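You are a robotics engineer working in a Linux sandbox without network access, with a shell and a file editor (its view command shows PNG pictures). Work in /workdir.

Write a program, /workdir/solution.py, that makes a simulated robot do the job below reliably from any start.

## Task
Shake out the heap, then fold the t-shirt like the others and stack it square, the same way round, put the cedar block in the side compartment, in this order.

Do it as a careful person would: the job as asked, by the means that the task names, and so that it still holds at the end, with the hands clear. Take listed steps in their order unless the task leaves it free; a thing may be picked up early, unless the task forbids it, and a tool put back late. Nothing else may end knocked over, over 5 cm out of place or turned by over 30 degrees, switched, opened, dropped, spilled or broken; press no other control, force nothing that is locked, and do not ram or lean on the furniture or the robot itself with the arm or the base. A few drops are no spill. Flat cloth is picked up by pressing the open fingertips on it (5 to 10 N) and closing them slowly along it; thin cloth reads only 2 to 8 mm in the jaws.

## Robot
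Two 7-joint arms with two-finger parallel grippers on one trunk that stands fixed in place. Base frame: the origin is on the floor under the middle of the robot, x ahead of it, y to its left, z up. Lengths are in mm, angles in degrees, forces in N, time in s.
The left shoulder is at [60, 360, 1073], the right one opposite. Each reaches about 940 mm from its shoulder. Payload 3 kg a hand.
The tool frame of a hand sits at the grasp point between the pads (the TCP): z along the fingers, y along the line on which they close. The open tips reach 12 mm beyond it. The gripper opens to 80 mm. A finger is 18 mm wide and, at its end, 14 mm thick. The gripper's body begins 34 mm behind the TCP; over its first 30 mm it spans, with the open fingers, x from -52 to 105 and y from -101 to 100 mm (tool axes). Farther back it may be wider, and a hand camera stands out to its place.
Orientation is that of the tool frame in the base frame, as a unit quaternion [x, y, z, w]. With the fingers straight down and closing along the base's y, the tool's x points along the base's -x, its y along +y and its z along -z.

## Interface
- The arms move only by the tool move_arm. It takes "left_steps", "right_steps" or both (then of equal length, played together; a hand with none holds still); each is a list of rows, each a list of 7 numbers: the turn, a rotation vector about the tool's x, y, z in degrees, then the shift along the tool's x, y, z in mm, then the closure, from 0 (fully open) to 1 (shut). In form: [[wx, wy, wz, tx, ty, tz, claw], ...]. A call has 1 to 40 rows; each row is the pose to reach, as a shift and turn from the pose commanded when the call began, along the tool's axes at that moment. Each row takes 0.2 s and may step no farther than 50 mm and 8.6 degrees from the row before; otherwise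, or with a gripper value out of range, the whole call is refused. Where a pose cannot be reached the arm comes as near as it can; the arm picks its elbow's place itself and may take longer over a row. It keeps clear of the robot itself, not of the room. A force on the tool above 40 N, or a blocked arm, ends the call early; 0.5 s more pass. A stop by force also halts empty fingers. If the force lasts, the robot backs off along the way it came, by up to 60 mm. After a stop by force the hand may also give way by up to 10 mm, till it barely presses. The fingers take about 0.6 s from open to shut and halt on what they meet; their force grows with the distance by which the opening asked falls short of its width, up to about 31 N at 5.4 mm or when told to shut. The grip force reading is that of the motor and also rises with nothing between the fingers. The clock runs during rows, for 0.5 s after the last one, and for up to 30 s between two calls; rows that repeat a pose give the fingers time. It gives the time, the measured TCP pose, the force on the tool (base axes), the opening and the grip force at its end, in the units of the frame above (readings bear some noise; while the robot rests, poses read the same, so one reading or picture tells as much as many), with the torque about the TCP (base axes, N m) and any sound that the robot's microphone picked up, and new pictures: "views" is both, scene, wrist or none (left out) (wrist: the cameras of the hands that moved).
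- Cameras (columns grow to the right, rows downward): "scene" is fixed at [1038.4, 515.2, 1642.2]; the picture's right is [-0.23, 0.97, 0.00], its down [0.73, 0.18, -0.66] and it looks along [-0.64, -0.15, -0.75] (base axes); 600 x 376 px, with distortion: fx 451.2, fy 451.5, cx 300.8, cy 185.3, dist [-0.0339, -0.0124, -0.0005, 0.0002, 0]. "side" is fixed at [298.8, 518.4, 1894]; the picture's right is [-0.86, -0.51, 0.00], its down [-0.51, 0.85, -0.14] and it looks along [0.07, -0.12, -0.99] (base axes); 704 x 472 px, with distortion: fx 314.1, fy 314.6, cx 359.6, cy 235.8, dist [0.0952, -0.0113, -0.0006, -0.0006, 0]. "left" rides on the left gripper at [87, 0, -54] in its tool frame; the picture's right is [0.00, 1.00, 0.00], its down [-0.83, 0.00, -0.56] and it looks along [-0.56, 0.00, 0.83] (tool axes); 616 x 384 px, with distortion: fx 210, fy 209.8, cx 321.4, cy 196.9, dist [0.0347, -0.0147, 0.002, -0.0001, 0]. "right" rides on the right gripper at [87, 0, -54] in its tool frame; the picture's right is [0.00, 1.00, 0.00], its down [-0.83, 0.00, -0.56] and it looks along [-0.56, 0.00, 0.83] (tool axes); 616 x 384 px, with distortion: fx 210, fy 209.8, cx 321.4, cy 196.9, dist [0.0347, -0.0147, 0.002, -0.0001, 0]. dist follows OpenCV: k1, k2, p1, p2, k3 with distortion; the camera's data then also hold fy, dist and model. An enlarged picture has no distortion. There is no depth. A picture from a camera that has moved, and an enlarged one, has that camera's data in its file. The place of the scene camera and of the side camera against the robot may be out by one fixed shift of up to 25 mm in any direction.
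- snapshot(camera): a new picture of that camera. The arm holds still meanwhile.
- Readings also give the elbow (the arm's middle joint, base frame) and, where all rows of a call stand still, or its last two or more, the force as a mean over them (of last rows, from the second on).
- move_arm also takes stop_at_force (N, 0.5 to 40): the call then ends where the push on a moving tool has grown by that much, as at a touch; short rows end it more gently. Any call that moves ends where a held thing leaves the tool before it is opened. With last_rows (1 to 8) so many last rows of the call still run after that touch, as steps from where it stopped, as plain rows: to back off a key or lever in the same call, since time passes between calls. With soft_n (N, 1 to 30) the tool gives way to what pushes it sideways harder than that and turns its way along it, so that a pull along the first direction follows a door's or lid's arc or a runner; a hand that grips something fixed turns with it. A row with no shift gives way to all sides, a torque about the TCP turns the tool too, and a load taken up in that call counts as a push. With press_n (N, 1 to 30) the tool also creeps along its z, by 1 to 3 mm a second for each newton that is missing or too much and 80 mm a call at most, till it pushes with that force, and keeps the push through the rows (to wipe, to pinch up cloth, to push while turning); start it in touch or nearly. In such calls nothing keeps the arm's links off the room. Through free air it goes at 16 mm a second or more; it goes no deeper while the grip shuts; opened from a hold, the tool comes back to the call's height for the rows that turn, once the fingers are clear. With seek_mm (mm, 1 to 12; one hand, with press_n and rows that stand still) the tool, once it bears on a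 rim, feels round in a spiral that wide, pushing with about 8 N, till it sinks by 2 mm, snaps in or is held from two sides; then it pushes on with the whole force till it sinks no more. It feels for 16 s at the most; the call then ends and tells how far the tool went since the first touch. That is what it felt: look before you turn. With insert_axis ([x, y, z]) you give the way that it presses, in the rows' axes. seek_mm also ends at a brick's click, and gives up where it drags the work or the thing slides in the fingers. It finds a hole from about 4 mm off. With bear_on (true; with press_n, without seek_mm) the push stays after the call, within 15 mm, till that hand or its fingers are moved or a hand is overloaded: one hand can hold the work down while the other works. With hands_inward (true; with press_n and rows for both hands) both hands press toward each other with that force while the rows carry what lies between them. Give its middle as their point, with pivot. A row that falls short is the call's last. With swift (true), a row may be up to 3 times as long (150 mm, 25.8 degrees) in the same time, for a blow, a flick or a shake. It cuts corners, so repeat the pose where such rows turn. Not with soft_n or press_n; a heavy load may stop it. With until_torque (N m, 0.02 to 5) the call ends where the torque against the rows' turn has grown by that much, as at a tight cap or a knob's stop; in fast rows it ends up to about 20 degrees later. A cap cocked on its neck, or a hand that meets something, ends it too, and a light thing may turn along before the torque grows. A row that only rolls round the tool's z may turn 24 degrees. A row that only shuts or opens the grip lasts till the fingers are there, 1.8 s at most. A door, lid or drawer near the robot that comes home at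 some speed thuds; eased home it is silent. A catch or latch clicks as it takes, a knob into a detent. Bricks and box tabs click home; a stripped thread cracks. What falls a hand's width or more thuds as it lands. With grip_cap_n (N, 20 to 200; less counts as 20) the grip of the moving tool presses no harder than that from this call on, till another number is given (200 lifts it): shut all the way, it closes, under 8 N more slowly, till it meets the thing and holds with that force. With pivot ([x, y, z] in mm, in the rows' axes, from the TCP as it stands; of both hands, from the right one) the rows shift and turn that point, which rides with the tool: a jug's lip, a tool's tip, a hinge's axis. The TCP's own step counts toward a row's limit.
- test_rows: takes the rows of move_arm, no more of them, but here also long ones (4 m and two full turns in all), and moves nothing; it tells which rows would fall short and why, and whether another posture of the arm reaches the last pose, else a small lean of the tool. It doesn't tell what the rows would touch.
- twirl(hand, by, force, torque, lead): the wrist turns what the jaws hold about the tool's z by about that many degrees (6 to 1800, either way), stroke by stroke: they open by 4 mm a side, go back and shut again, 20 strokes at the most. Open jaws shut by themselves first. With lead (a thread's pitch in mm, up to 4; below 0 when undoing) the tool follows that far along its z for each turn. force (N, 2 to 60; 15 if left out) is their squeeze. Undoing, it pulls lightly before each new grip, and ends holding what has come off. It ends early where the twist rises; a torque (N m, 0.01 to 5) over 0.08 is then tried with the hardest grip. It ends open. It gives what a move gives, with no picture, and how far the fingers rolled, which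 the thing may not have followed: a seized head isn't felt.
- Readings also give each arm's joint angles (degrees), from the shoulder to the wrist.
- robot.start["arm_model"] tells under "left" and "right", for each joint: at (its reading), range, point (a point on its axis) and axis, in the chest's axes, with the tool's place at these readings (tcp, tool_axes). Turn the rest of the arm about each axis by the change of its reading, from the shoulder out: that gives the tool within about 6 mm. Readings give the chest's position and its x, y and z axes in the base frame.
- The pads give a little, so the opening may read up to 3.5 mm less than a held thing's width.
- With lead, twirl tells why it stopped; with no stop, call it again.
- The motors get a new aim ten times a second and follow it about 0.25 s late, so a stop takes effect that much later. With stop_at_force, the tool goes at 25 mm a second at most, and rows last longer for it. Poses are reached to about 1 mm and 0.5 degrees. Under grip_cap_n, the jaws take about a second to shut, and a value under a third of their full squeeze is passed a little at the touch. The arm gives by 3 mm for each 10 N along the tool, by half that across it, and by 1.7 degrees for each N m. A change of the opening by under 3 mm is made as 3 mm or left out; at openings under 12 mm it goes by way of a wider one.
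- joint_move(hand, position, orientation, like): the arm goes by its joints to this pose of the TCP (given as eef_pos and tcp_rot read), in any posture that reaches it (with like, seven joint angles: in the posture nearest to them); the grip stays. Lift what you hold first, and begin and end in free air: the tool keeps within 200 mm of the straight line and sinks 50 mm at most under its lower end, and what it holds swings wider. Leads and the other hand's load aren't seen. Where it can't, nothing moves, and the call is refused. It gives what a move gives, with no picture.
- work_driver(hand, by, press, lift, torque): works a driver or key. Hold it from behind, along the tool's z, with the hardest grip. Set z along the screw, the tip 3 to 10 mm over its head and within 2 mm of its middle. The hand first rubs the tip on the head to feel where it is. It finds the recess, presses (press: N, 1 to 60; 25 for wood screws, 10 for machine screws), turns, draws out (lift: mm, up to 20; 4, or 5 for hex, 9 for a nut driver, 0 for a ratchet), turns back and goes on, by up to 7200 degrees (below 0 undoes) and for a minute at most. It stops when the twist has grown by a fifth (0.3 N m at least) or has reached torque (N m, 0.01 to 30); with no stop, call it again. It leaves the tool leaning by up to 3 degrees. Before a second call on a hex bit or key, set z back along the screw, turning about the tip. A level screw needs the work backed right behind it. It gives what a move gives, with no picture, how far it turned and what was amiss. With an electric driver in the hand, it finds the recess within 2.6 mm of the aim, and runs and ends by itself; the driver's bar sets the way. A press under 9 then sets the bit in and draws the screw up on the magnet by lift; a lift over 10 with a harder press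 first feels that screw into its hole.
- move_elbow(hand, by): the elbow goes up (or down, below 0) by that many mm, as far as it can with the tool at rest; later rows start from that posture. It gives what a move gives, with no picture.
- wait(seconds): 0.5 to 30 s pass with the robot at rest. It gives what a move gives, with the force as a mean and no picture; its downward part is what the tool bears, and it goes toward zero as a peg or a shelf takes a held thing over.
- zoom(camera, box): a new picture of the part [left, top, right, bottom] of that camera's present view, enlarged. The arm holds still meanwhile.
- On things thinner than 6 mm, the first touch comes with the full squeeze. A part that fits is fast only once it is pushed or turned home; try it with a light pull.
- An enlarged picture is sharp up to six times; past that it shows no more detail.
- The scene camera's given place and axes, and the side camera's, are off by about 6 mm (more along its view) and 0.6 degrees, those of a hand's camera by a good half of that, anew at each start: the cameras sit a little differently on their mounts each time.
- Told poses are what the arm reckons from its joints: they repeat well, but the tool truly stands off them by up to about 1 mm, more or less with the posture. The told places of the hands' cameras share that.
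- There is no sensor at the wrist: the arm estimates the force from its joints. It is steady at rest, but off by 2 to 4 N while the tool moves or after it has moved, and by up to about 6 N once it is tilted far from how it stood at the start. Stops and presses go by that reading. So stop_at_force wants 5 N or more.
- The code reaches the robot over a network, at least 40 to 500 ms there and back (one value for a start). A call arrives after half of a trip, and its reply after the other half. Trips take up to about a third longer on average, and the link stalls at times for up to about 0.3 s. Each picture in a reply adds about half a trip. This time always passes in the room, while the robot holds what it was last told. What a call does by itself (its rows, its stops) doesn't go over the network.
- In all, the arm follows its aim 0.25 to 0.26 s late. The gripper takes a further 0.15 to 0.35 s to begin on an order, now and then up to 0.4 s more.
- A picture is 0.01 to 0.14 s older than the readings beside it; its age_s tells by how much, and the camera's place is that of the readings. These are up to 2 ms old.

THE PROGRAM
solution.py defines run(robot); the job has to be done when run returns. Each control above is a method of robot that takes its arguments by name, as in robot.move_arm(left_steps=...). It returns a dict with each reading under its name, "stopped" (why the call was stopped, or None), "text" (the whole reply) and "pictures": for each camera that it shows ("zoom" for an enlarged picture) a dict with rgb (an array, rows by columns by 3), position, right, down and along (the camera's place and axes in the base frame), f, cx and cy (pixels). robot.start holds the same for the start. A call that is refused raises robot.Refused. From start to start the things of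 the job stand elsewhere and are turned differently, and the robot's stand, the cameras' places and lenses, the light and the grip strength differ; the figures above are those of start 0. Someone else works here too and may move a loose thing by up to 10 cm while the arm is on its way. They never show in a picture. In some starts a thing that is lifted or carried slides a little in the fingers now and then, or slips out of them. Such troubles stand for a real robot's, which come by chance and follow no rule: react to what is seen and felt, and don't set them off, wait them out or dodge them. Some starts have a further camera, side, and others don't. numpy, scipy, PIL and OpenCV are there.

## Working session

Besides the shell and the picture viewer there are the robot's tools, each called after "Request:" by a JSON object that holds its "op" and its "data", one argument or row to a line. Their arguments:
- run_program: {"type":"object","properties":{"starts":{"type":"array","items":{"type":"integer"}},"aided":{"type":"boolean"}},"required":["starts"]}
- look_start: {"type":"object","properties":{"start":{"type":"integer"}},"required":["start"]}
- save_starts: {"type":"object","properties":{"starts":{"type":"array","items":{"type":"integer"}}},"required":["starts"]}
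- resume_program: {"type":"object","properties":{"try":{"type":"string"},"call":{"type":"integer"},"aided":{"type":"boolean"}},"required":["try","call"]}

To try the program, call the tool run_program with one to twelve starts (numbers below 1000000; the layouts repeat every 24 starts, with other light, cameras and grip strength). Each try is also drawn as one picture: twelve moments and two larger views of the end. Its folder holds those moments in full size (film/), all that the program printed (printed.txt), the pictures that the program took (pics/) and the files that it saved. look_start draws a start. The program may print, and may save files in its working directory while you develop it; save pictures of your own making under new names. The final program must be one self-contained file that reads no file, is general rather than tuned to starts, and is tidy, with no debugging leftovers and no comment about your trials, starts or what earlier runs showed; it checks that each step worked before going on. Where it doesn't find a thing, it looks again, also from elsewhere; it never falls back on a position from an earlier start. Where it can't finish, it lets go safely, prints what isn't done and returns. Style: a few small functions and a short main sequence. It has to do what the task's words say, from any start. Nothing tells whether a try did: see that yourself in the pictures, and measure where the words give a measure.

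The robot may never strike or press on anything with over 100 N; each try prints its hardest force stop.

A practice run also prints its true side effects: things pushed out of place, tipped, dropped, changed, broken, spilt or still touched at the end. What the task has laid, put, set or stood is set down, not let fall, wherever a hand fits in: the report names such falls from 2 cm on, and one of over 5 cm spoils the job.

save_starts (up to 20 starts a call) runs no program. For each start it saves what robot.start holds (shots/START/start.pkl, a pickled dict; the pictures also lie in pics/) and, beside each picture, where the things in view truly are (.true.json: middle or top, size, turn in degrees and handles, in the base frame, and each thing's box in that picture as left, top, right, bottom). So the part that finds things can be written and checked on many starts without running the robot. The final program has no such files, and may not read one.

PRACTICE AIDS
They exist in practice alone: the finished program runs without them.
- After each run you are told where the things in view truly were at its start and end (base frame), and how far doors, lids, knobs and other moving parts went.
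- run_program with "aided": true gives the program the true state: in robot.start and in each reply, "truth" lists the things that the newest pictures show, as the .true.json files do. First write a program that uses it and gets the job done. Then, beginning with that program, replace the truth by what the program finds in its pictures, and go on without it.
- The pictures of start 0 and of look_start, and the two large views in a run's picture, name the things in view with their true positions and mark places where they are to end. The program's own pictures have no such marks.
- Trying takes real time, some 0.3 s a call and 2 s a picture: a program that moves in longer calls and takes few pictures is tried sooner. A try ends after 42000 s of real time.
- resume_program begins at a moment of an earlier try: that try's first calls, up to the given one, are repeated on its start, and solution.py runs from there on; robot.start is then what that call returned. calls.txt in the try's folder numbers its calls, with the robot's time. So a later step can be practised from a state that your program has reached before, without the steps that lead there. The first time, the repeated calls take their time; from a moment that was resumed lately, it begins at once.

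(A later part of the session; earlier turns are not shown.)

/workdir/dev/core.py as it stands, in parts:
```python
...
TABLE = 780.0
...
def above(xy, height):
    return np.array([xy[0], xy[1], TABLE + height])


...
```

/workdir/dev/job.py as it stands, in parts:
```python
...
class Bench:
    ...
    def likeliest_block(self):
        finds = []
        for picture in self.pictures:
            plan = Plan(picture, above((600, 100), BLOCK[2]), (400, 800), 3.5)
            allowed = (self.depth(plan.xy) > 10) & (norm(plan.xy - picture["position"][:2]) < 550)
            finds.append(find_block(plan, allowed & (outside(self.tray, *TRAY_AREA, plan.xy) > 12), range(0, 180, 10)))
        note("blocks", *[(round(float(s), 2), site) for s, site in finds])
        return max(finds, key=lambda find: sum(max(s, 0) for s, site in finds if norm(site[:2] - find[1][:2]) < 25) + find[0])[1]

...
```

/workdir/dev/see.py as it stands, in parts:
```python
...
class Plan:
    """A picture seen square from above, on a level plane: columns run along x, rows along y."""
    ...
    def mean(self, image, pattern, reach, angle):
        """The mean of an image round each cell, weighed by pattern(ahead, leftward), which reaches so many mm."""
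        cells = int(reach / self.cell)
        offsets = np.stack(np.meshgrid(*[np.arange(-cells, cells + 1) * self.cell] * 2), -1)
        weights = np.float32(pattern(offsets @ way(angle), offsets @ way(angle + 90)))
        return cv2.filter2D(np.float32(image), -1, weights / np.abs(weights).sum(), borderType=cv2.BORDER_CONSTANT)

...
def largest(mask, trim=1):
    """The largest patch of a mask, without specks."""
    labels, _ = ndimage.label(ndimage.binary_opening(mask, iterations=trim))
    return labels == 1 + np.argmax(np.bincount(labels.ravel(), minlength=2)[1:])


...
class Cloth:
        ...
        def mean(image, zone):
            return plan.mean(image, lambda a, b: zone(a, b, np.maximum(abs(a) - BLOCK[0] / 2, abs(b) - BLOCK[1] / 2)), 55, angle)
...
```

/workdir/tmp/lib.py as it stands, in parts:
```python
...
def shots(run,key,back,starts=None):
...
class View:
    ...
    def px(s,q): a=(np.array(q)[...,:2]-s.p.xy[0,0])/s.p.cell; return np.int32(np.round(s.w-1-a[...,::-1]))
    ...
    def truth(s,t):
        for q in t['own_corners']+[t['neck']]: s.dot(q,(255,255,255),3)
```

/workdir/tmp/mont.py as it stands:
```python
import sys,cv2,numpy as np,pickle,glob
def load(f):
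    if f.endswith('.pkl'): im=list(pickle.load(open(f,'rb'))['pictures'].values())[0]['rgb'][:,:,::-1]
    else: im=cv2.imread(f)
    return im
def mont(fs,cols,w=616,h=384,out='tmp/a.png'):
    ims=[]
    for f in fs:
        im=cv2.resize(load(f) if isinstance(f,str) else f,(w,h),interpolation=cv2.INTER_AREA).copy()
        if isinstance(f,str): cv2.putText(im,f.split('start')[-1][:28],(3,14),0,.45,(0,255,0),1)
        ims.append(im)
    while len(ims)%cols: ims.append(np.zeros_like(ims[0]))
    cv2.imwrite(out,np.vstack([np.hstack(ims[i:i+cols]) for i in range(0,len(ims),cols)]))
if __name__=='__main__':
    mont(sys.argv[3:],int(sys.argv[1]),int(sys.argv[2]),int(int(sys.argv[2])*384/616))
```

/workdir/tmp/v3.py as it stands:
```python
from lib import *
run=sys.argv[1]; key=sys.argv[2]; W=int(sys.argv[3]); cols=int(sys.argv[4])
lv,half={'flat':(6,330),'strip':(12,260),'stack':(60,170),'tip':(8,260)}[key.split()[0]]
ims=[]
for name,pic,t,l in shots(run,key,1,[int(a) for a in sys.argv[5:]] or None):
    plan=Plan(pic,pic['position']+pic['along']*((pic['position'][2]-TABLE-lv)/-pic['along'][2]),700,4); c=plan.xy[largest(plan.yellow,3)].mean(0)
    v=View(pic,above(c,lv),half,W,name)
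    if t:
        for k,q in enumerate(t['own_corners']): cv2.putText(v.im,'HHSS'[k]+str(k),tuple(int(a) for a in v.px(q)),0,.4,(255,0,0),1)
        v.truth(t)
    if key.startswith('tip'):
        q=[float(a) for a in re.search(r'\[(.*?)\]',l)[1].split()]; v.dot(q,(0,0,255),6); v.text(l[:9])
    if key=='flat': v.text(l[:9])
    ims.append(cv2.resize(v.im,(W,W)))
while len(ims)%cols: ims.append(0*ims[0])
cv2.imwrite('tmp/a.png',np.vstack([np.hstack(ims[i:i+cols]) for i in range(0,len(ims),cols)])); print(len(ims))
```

View /workdir/tmp/a.png

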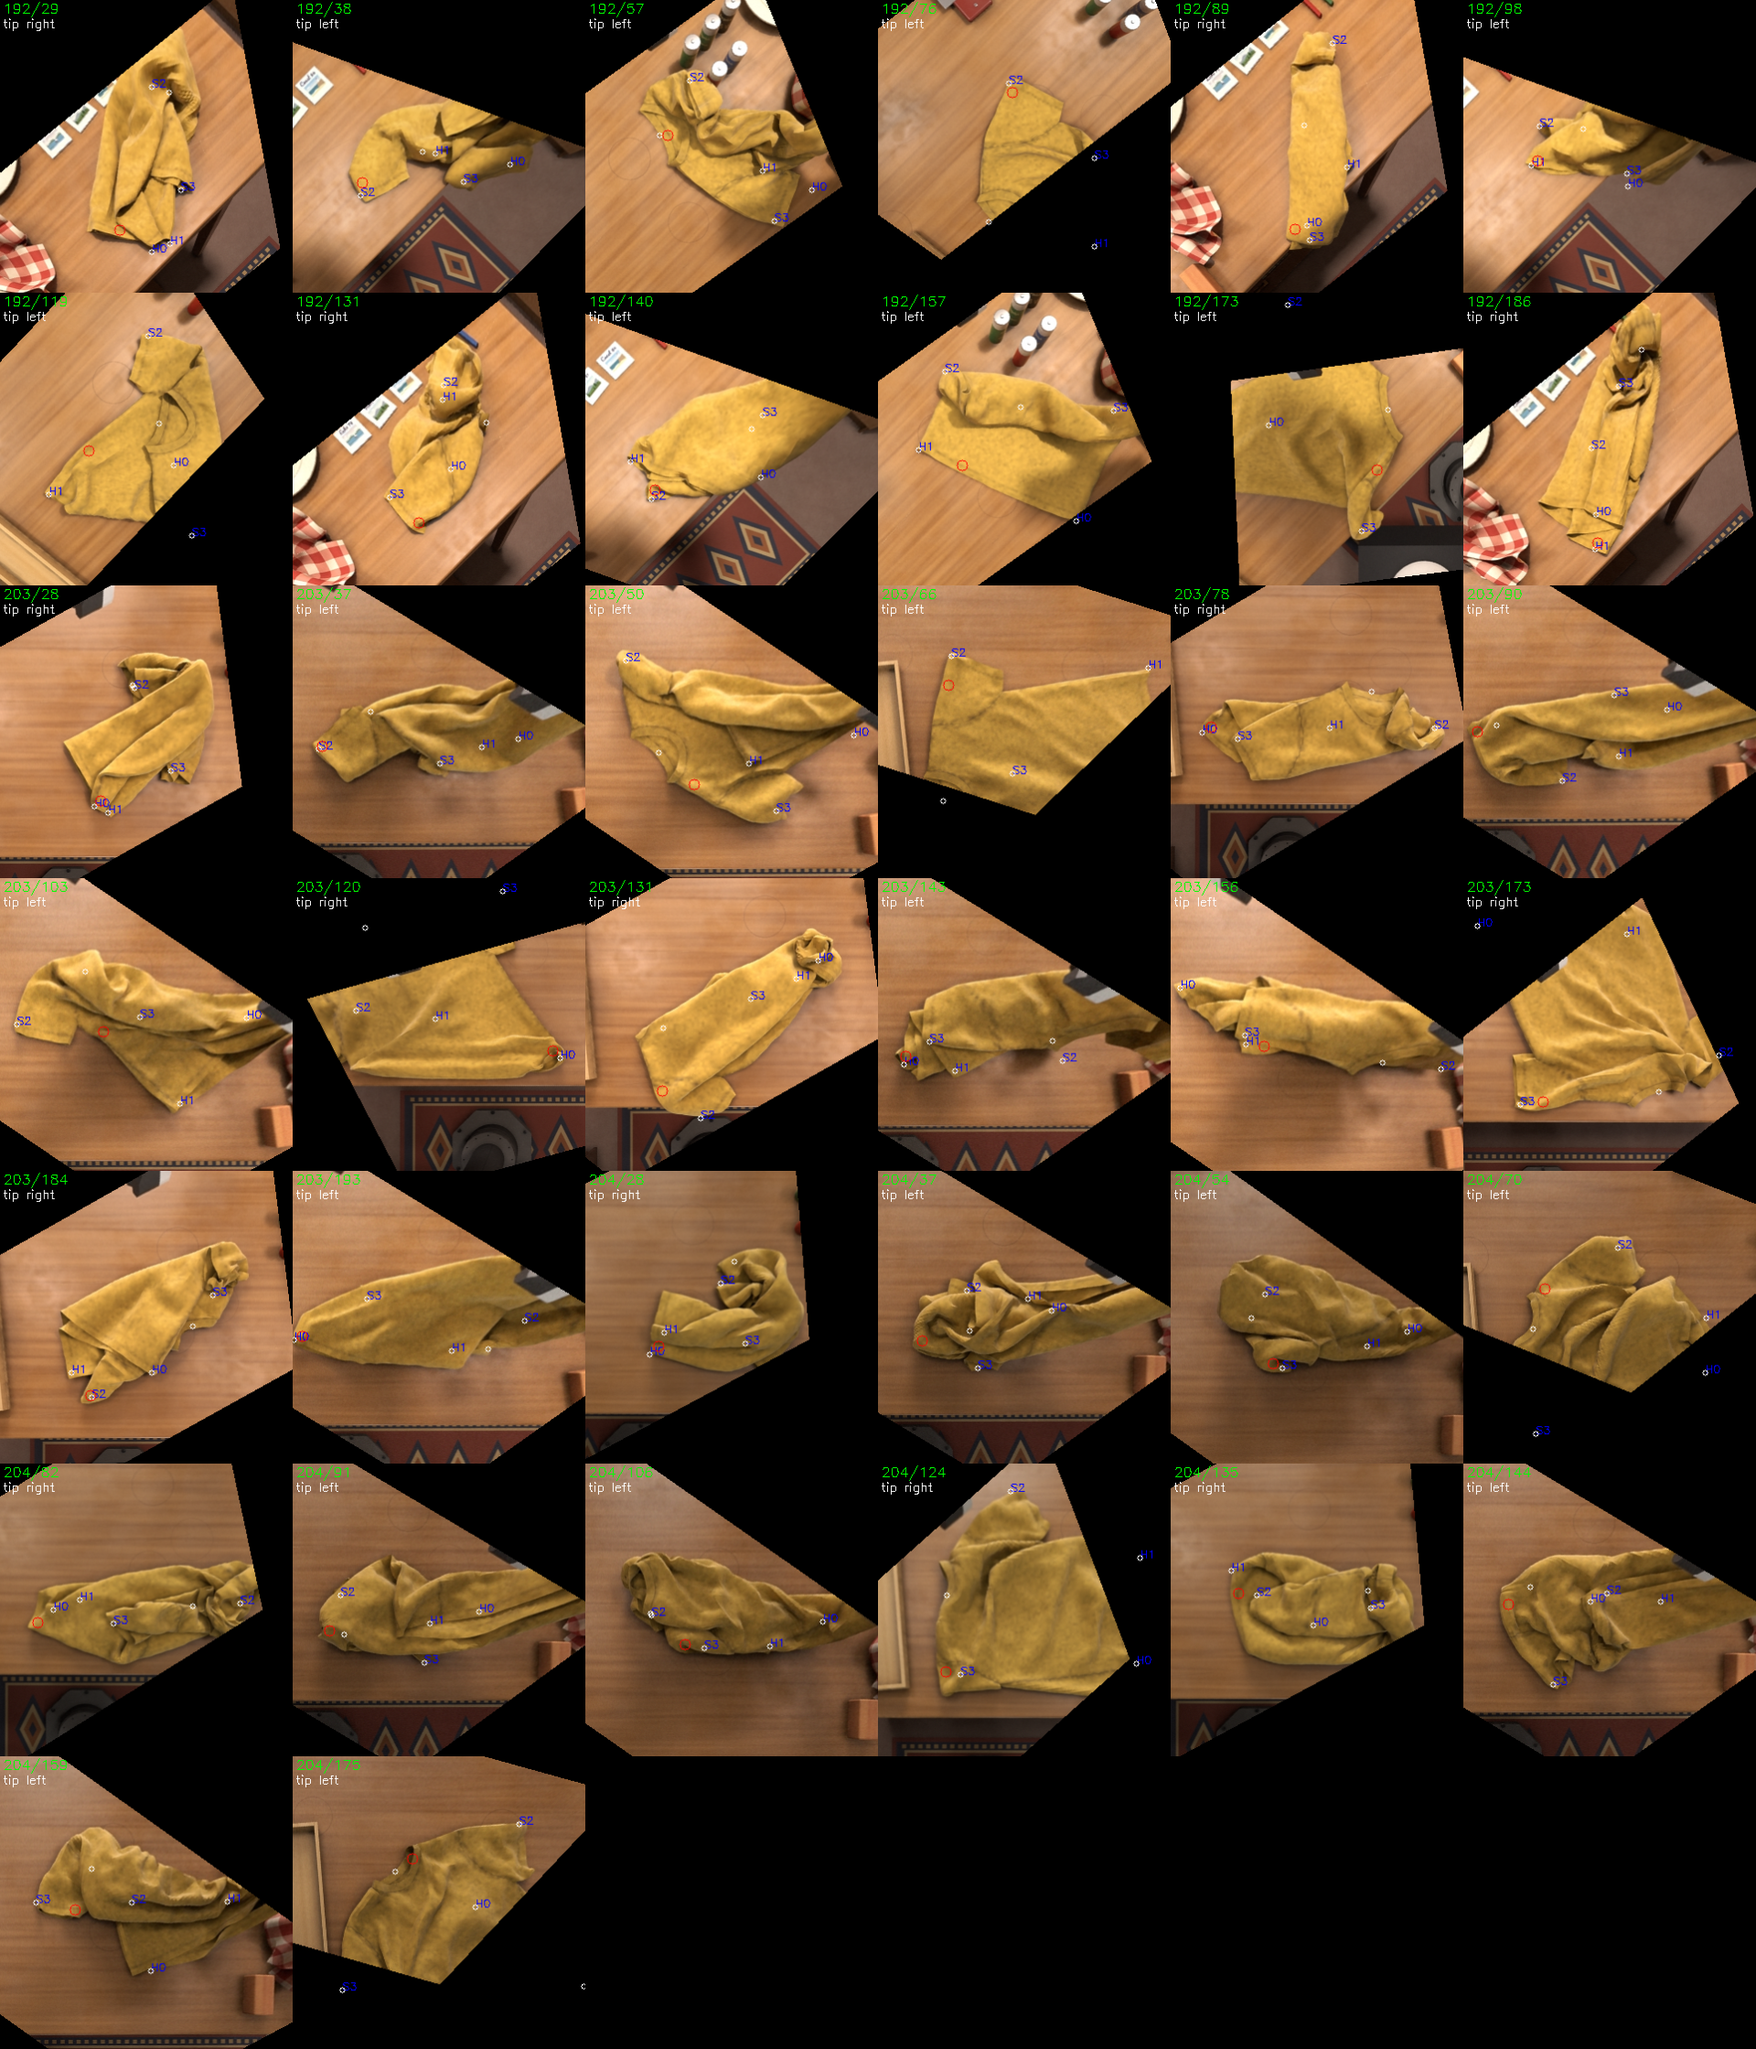

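```bash
cd /workdir; python3 tmp/v3.py 023 tip 240 8 193 194 195 196 197 200 205 206 207 | tail -2
```

```text
80
```

View /workdir/tmp/a.png

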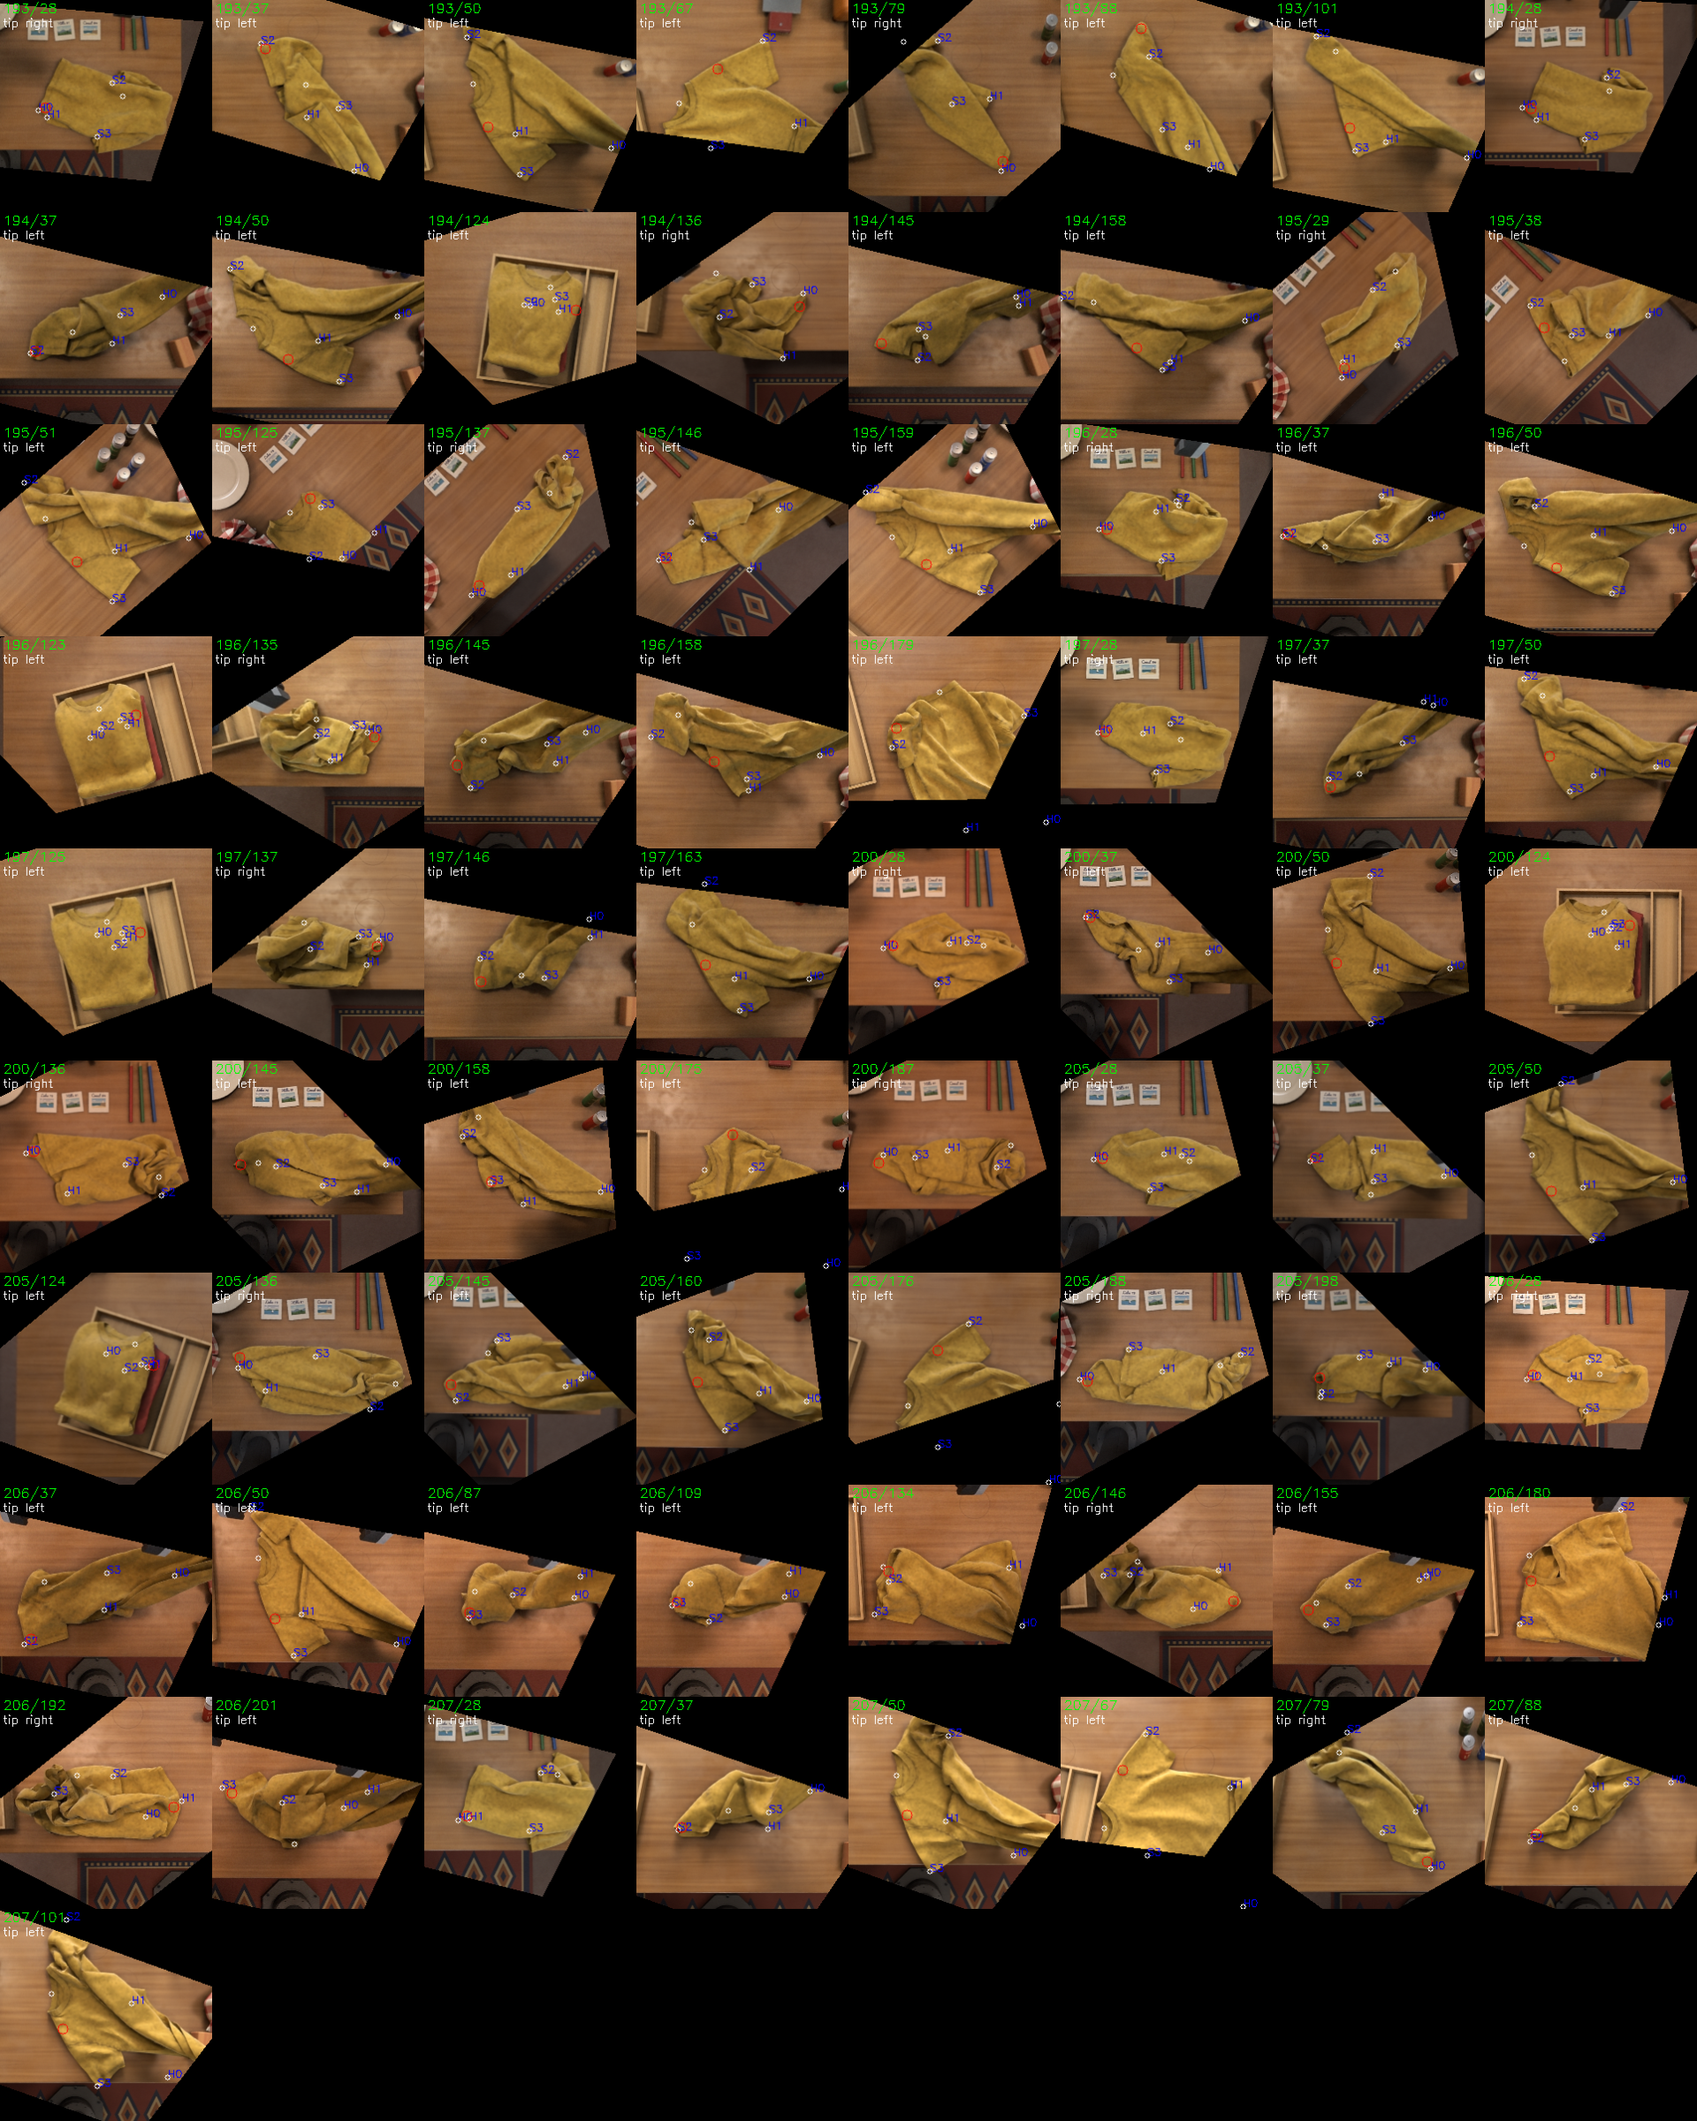

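```bash
cd /workdir; cat tmp/lib.py | head -70; python3 - <<'EOF'
import sys; sys.path[:0]=['/workdir','/workdir/tmp']
from lib import *
ims=[]
want={'193/64','207/64','196/176','200/172','203/64','204/120','205/174','204/68','192/74'}
for name,pic,t,l in shots('023','flat',1,None):
    if name not in want: continue
    plan=Plan(pic,pic['position']+pic['along']*((pic['position'][2]-TABLE-6)/-pic['along'][2]),700,4); c=plan.xy[largest(plan.yellow,3)].mean(0)
    v=View(pic,above(c,6),290,620,name)
    for k,q in enumerate(t['own_corners']): cv2.putText(v.im,'HHSS'[k]+str(k)+f' {q[2]-780:.0f}',tuple(int(a) for a in v.px(q)),0,.5,(255,0,0),1)
    v.truth(t); ims.append(cv2.resize(v.im,(620,620)))
cv2.imwrite('tmp/a.png',np.vstack([np.hstack(ims[i:i+3]) for i in range(0,9,3)]))
EOF
```

```text
import sys,re,glob,pickle,os; sys.path[:0]=['/workdir','/workdir/tmp']; os.chdir('/workdir')
exec(open('dev/core.py').read()); exec(open('dev/see.py').read())
np.set_printoptions(precision=1, suppress=True, linewidth=200)
def note(*a): pass
from mont import mont
def shots(run,key,back,starts=None):
    for d in sorted(glob.glob(f'runs/{run}_start*')):
        n=int(d.split('start')[1])
        if starts and n not in starts: continue
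        z=[]
        for l in open(d+'/log.txt'):
            m=re.match(r'  #(\d+) (zoom|snapshot)',l)
            if m: z.append(int(m[1]))
            if l.startswith(key):
                r=pickle.load(open(glob.glob(f'{d}/{z[-back]:03d}_*.pkl')[0],'rb'))
                t=next((t for t in r.get('truth') or [] if t['name']=='yellow t-shirt'),None)
                yield f'{n}/{z[-back]}',list(r['pictures'].values())[0],t,l
class View:
    def __init__(s,pic,c,half,w,name=''):
        s.p=Plan(pic,c,half,2*half/w); s.im=np.ascontiguousarray(np.uint8(s.p.rgb[...,::-1]*s.p.seen[...,None])[::-1,::-1].swapaxes(0,1)[...].swapaxes(0,1).swapaxes(0,1)); s.w=s.im.shape[0]
        cv2.putText(s.im,name,(3,14),0,.5,(0,255,0),1)
    def px(s,q): a=(np.array(q)[...,:2]-s.p.xy[0,0])/s.p.cell; return np.int32(np.round(s.w-1-a[...,::-1]))
    def dot(s,q,col=(255,0,0),r=4): cv2.circle(s.im,s.px(q),r,col,1)
    def line(s,q,col=(255,0,0),closed=False): cv2.polylines(s.im,[s.px(q)],closed,col,1)
    def text(s,t,y=30): cv2.putText(s.im,t,(3,y),0,.45,(255,255,255),1)
    def truth(s,t):
        for q in t['own_corners']+[t['neck']]: s.dot(q,(255,255,255),3)
```

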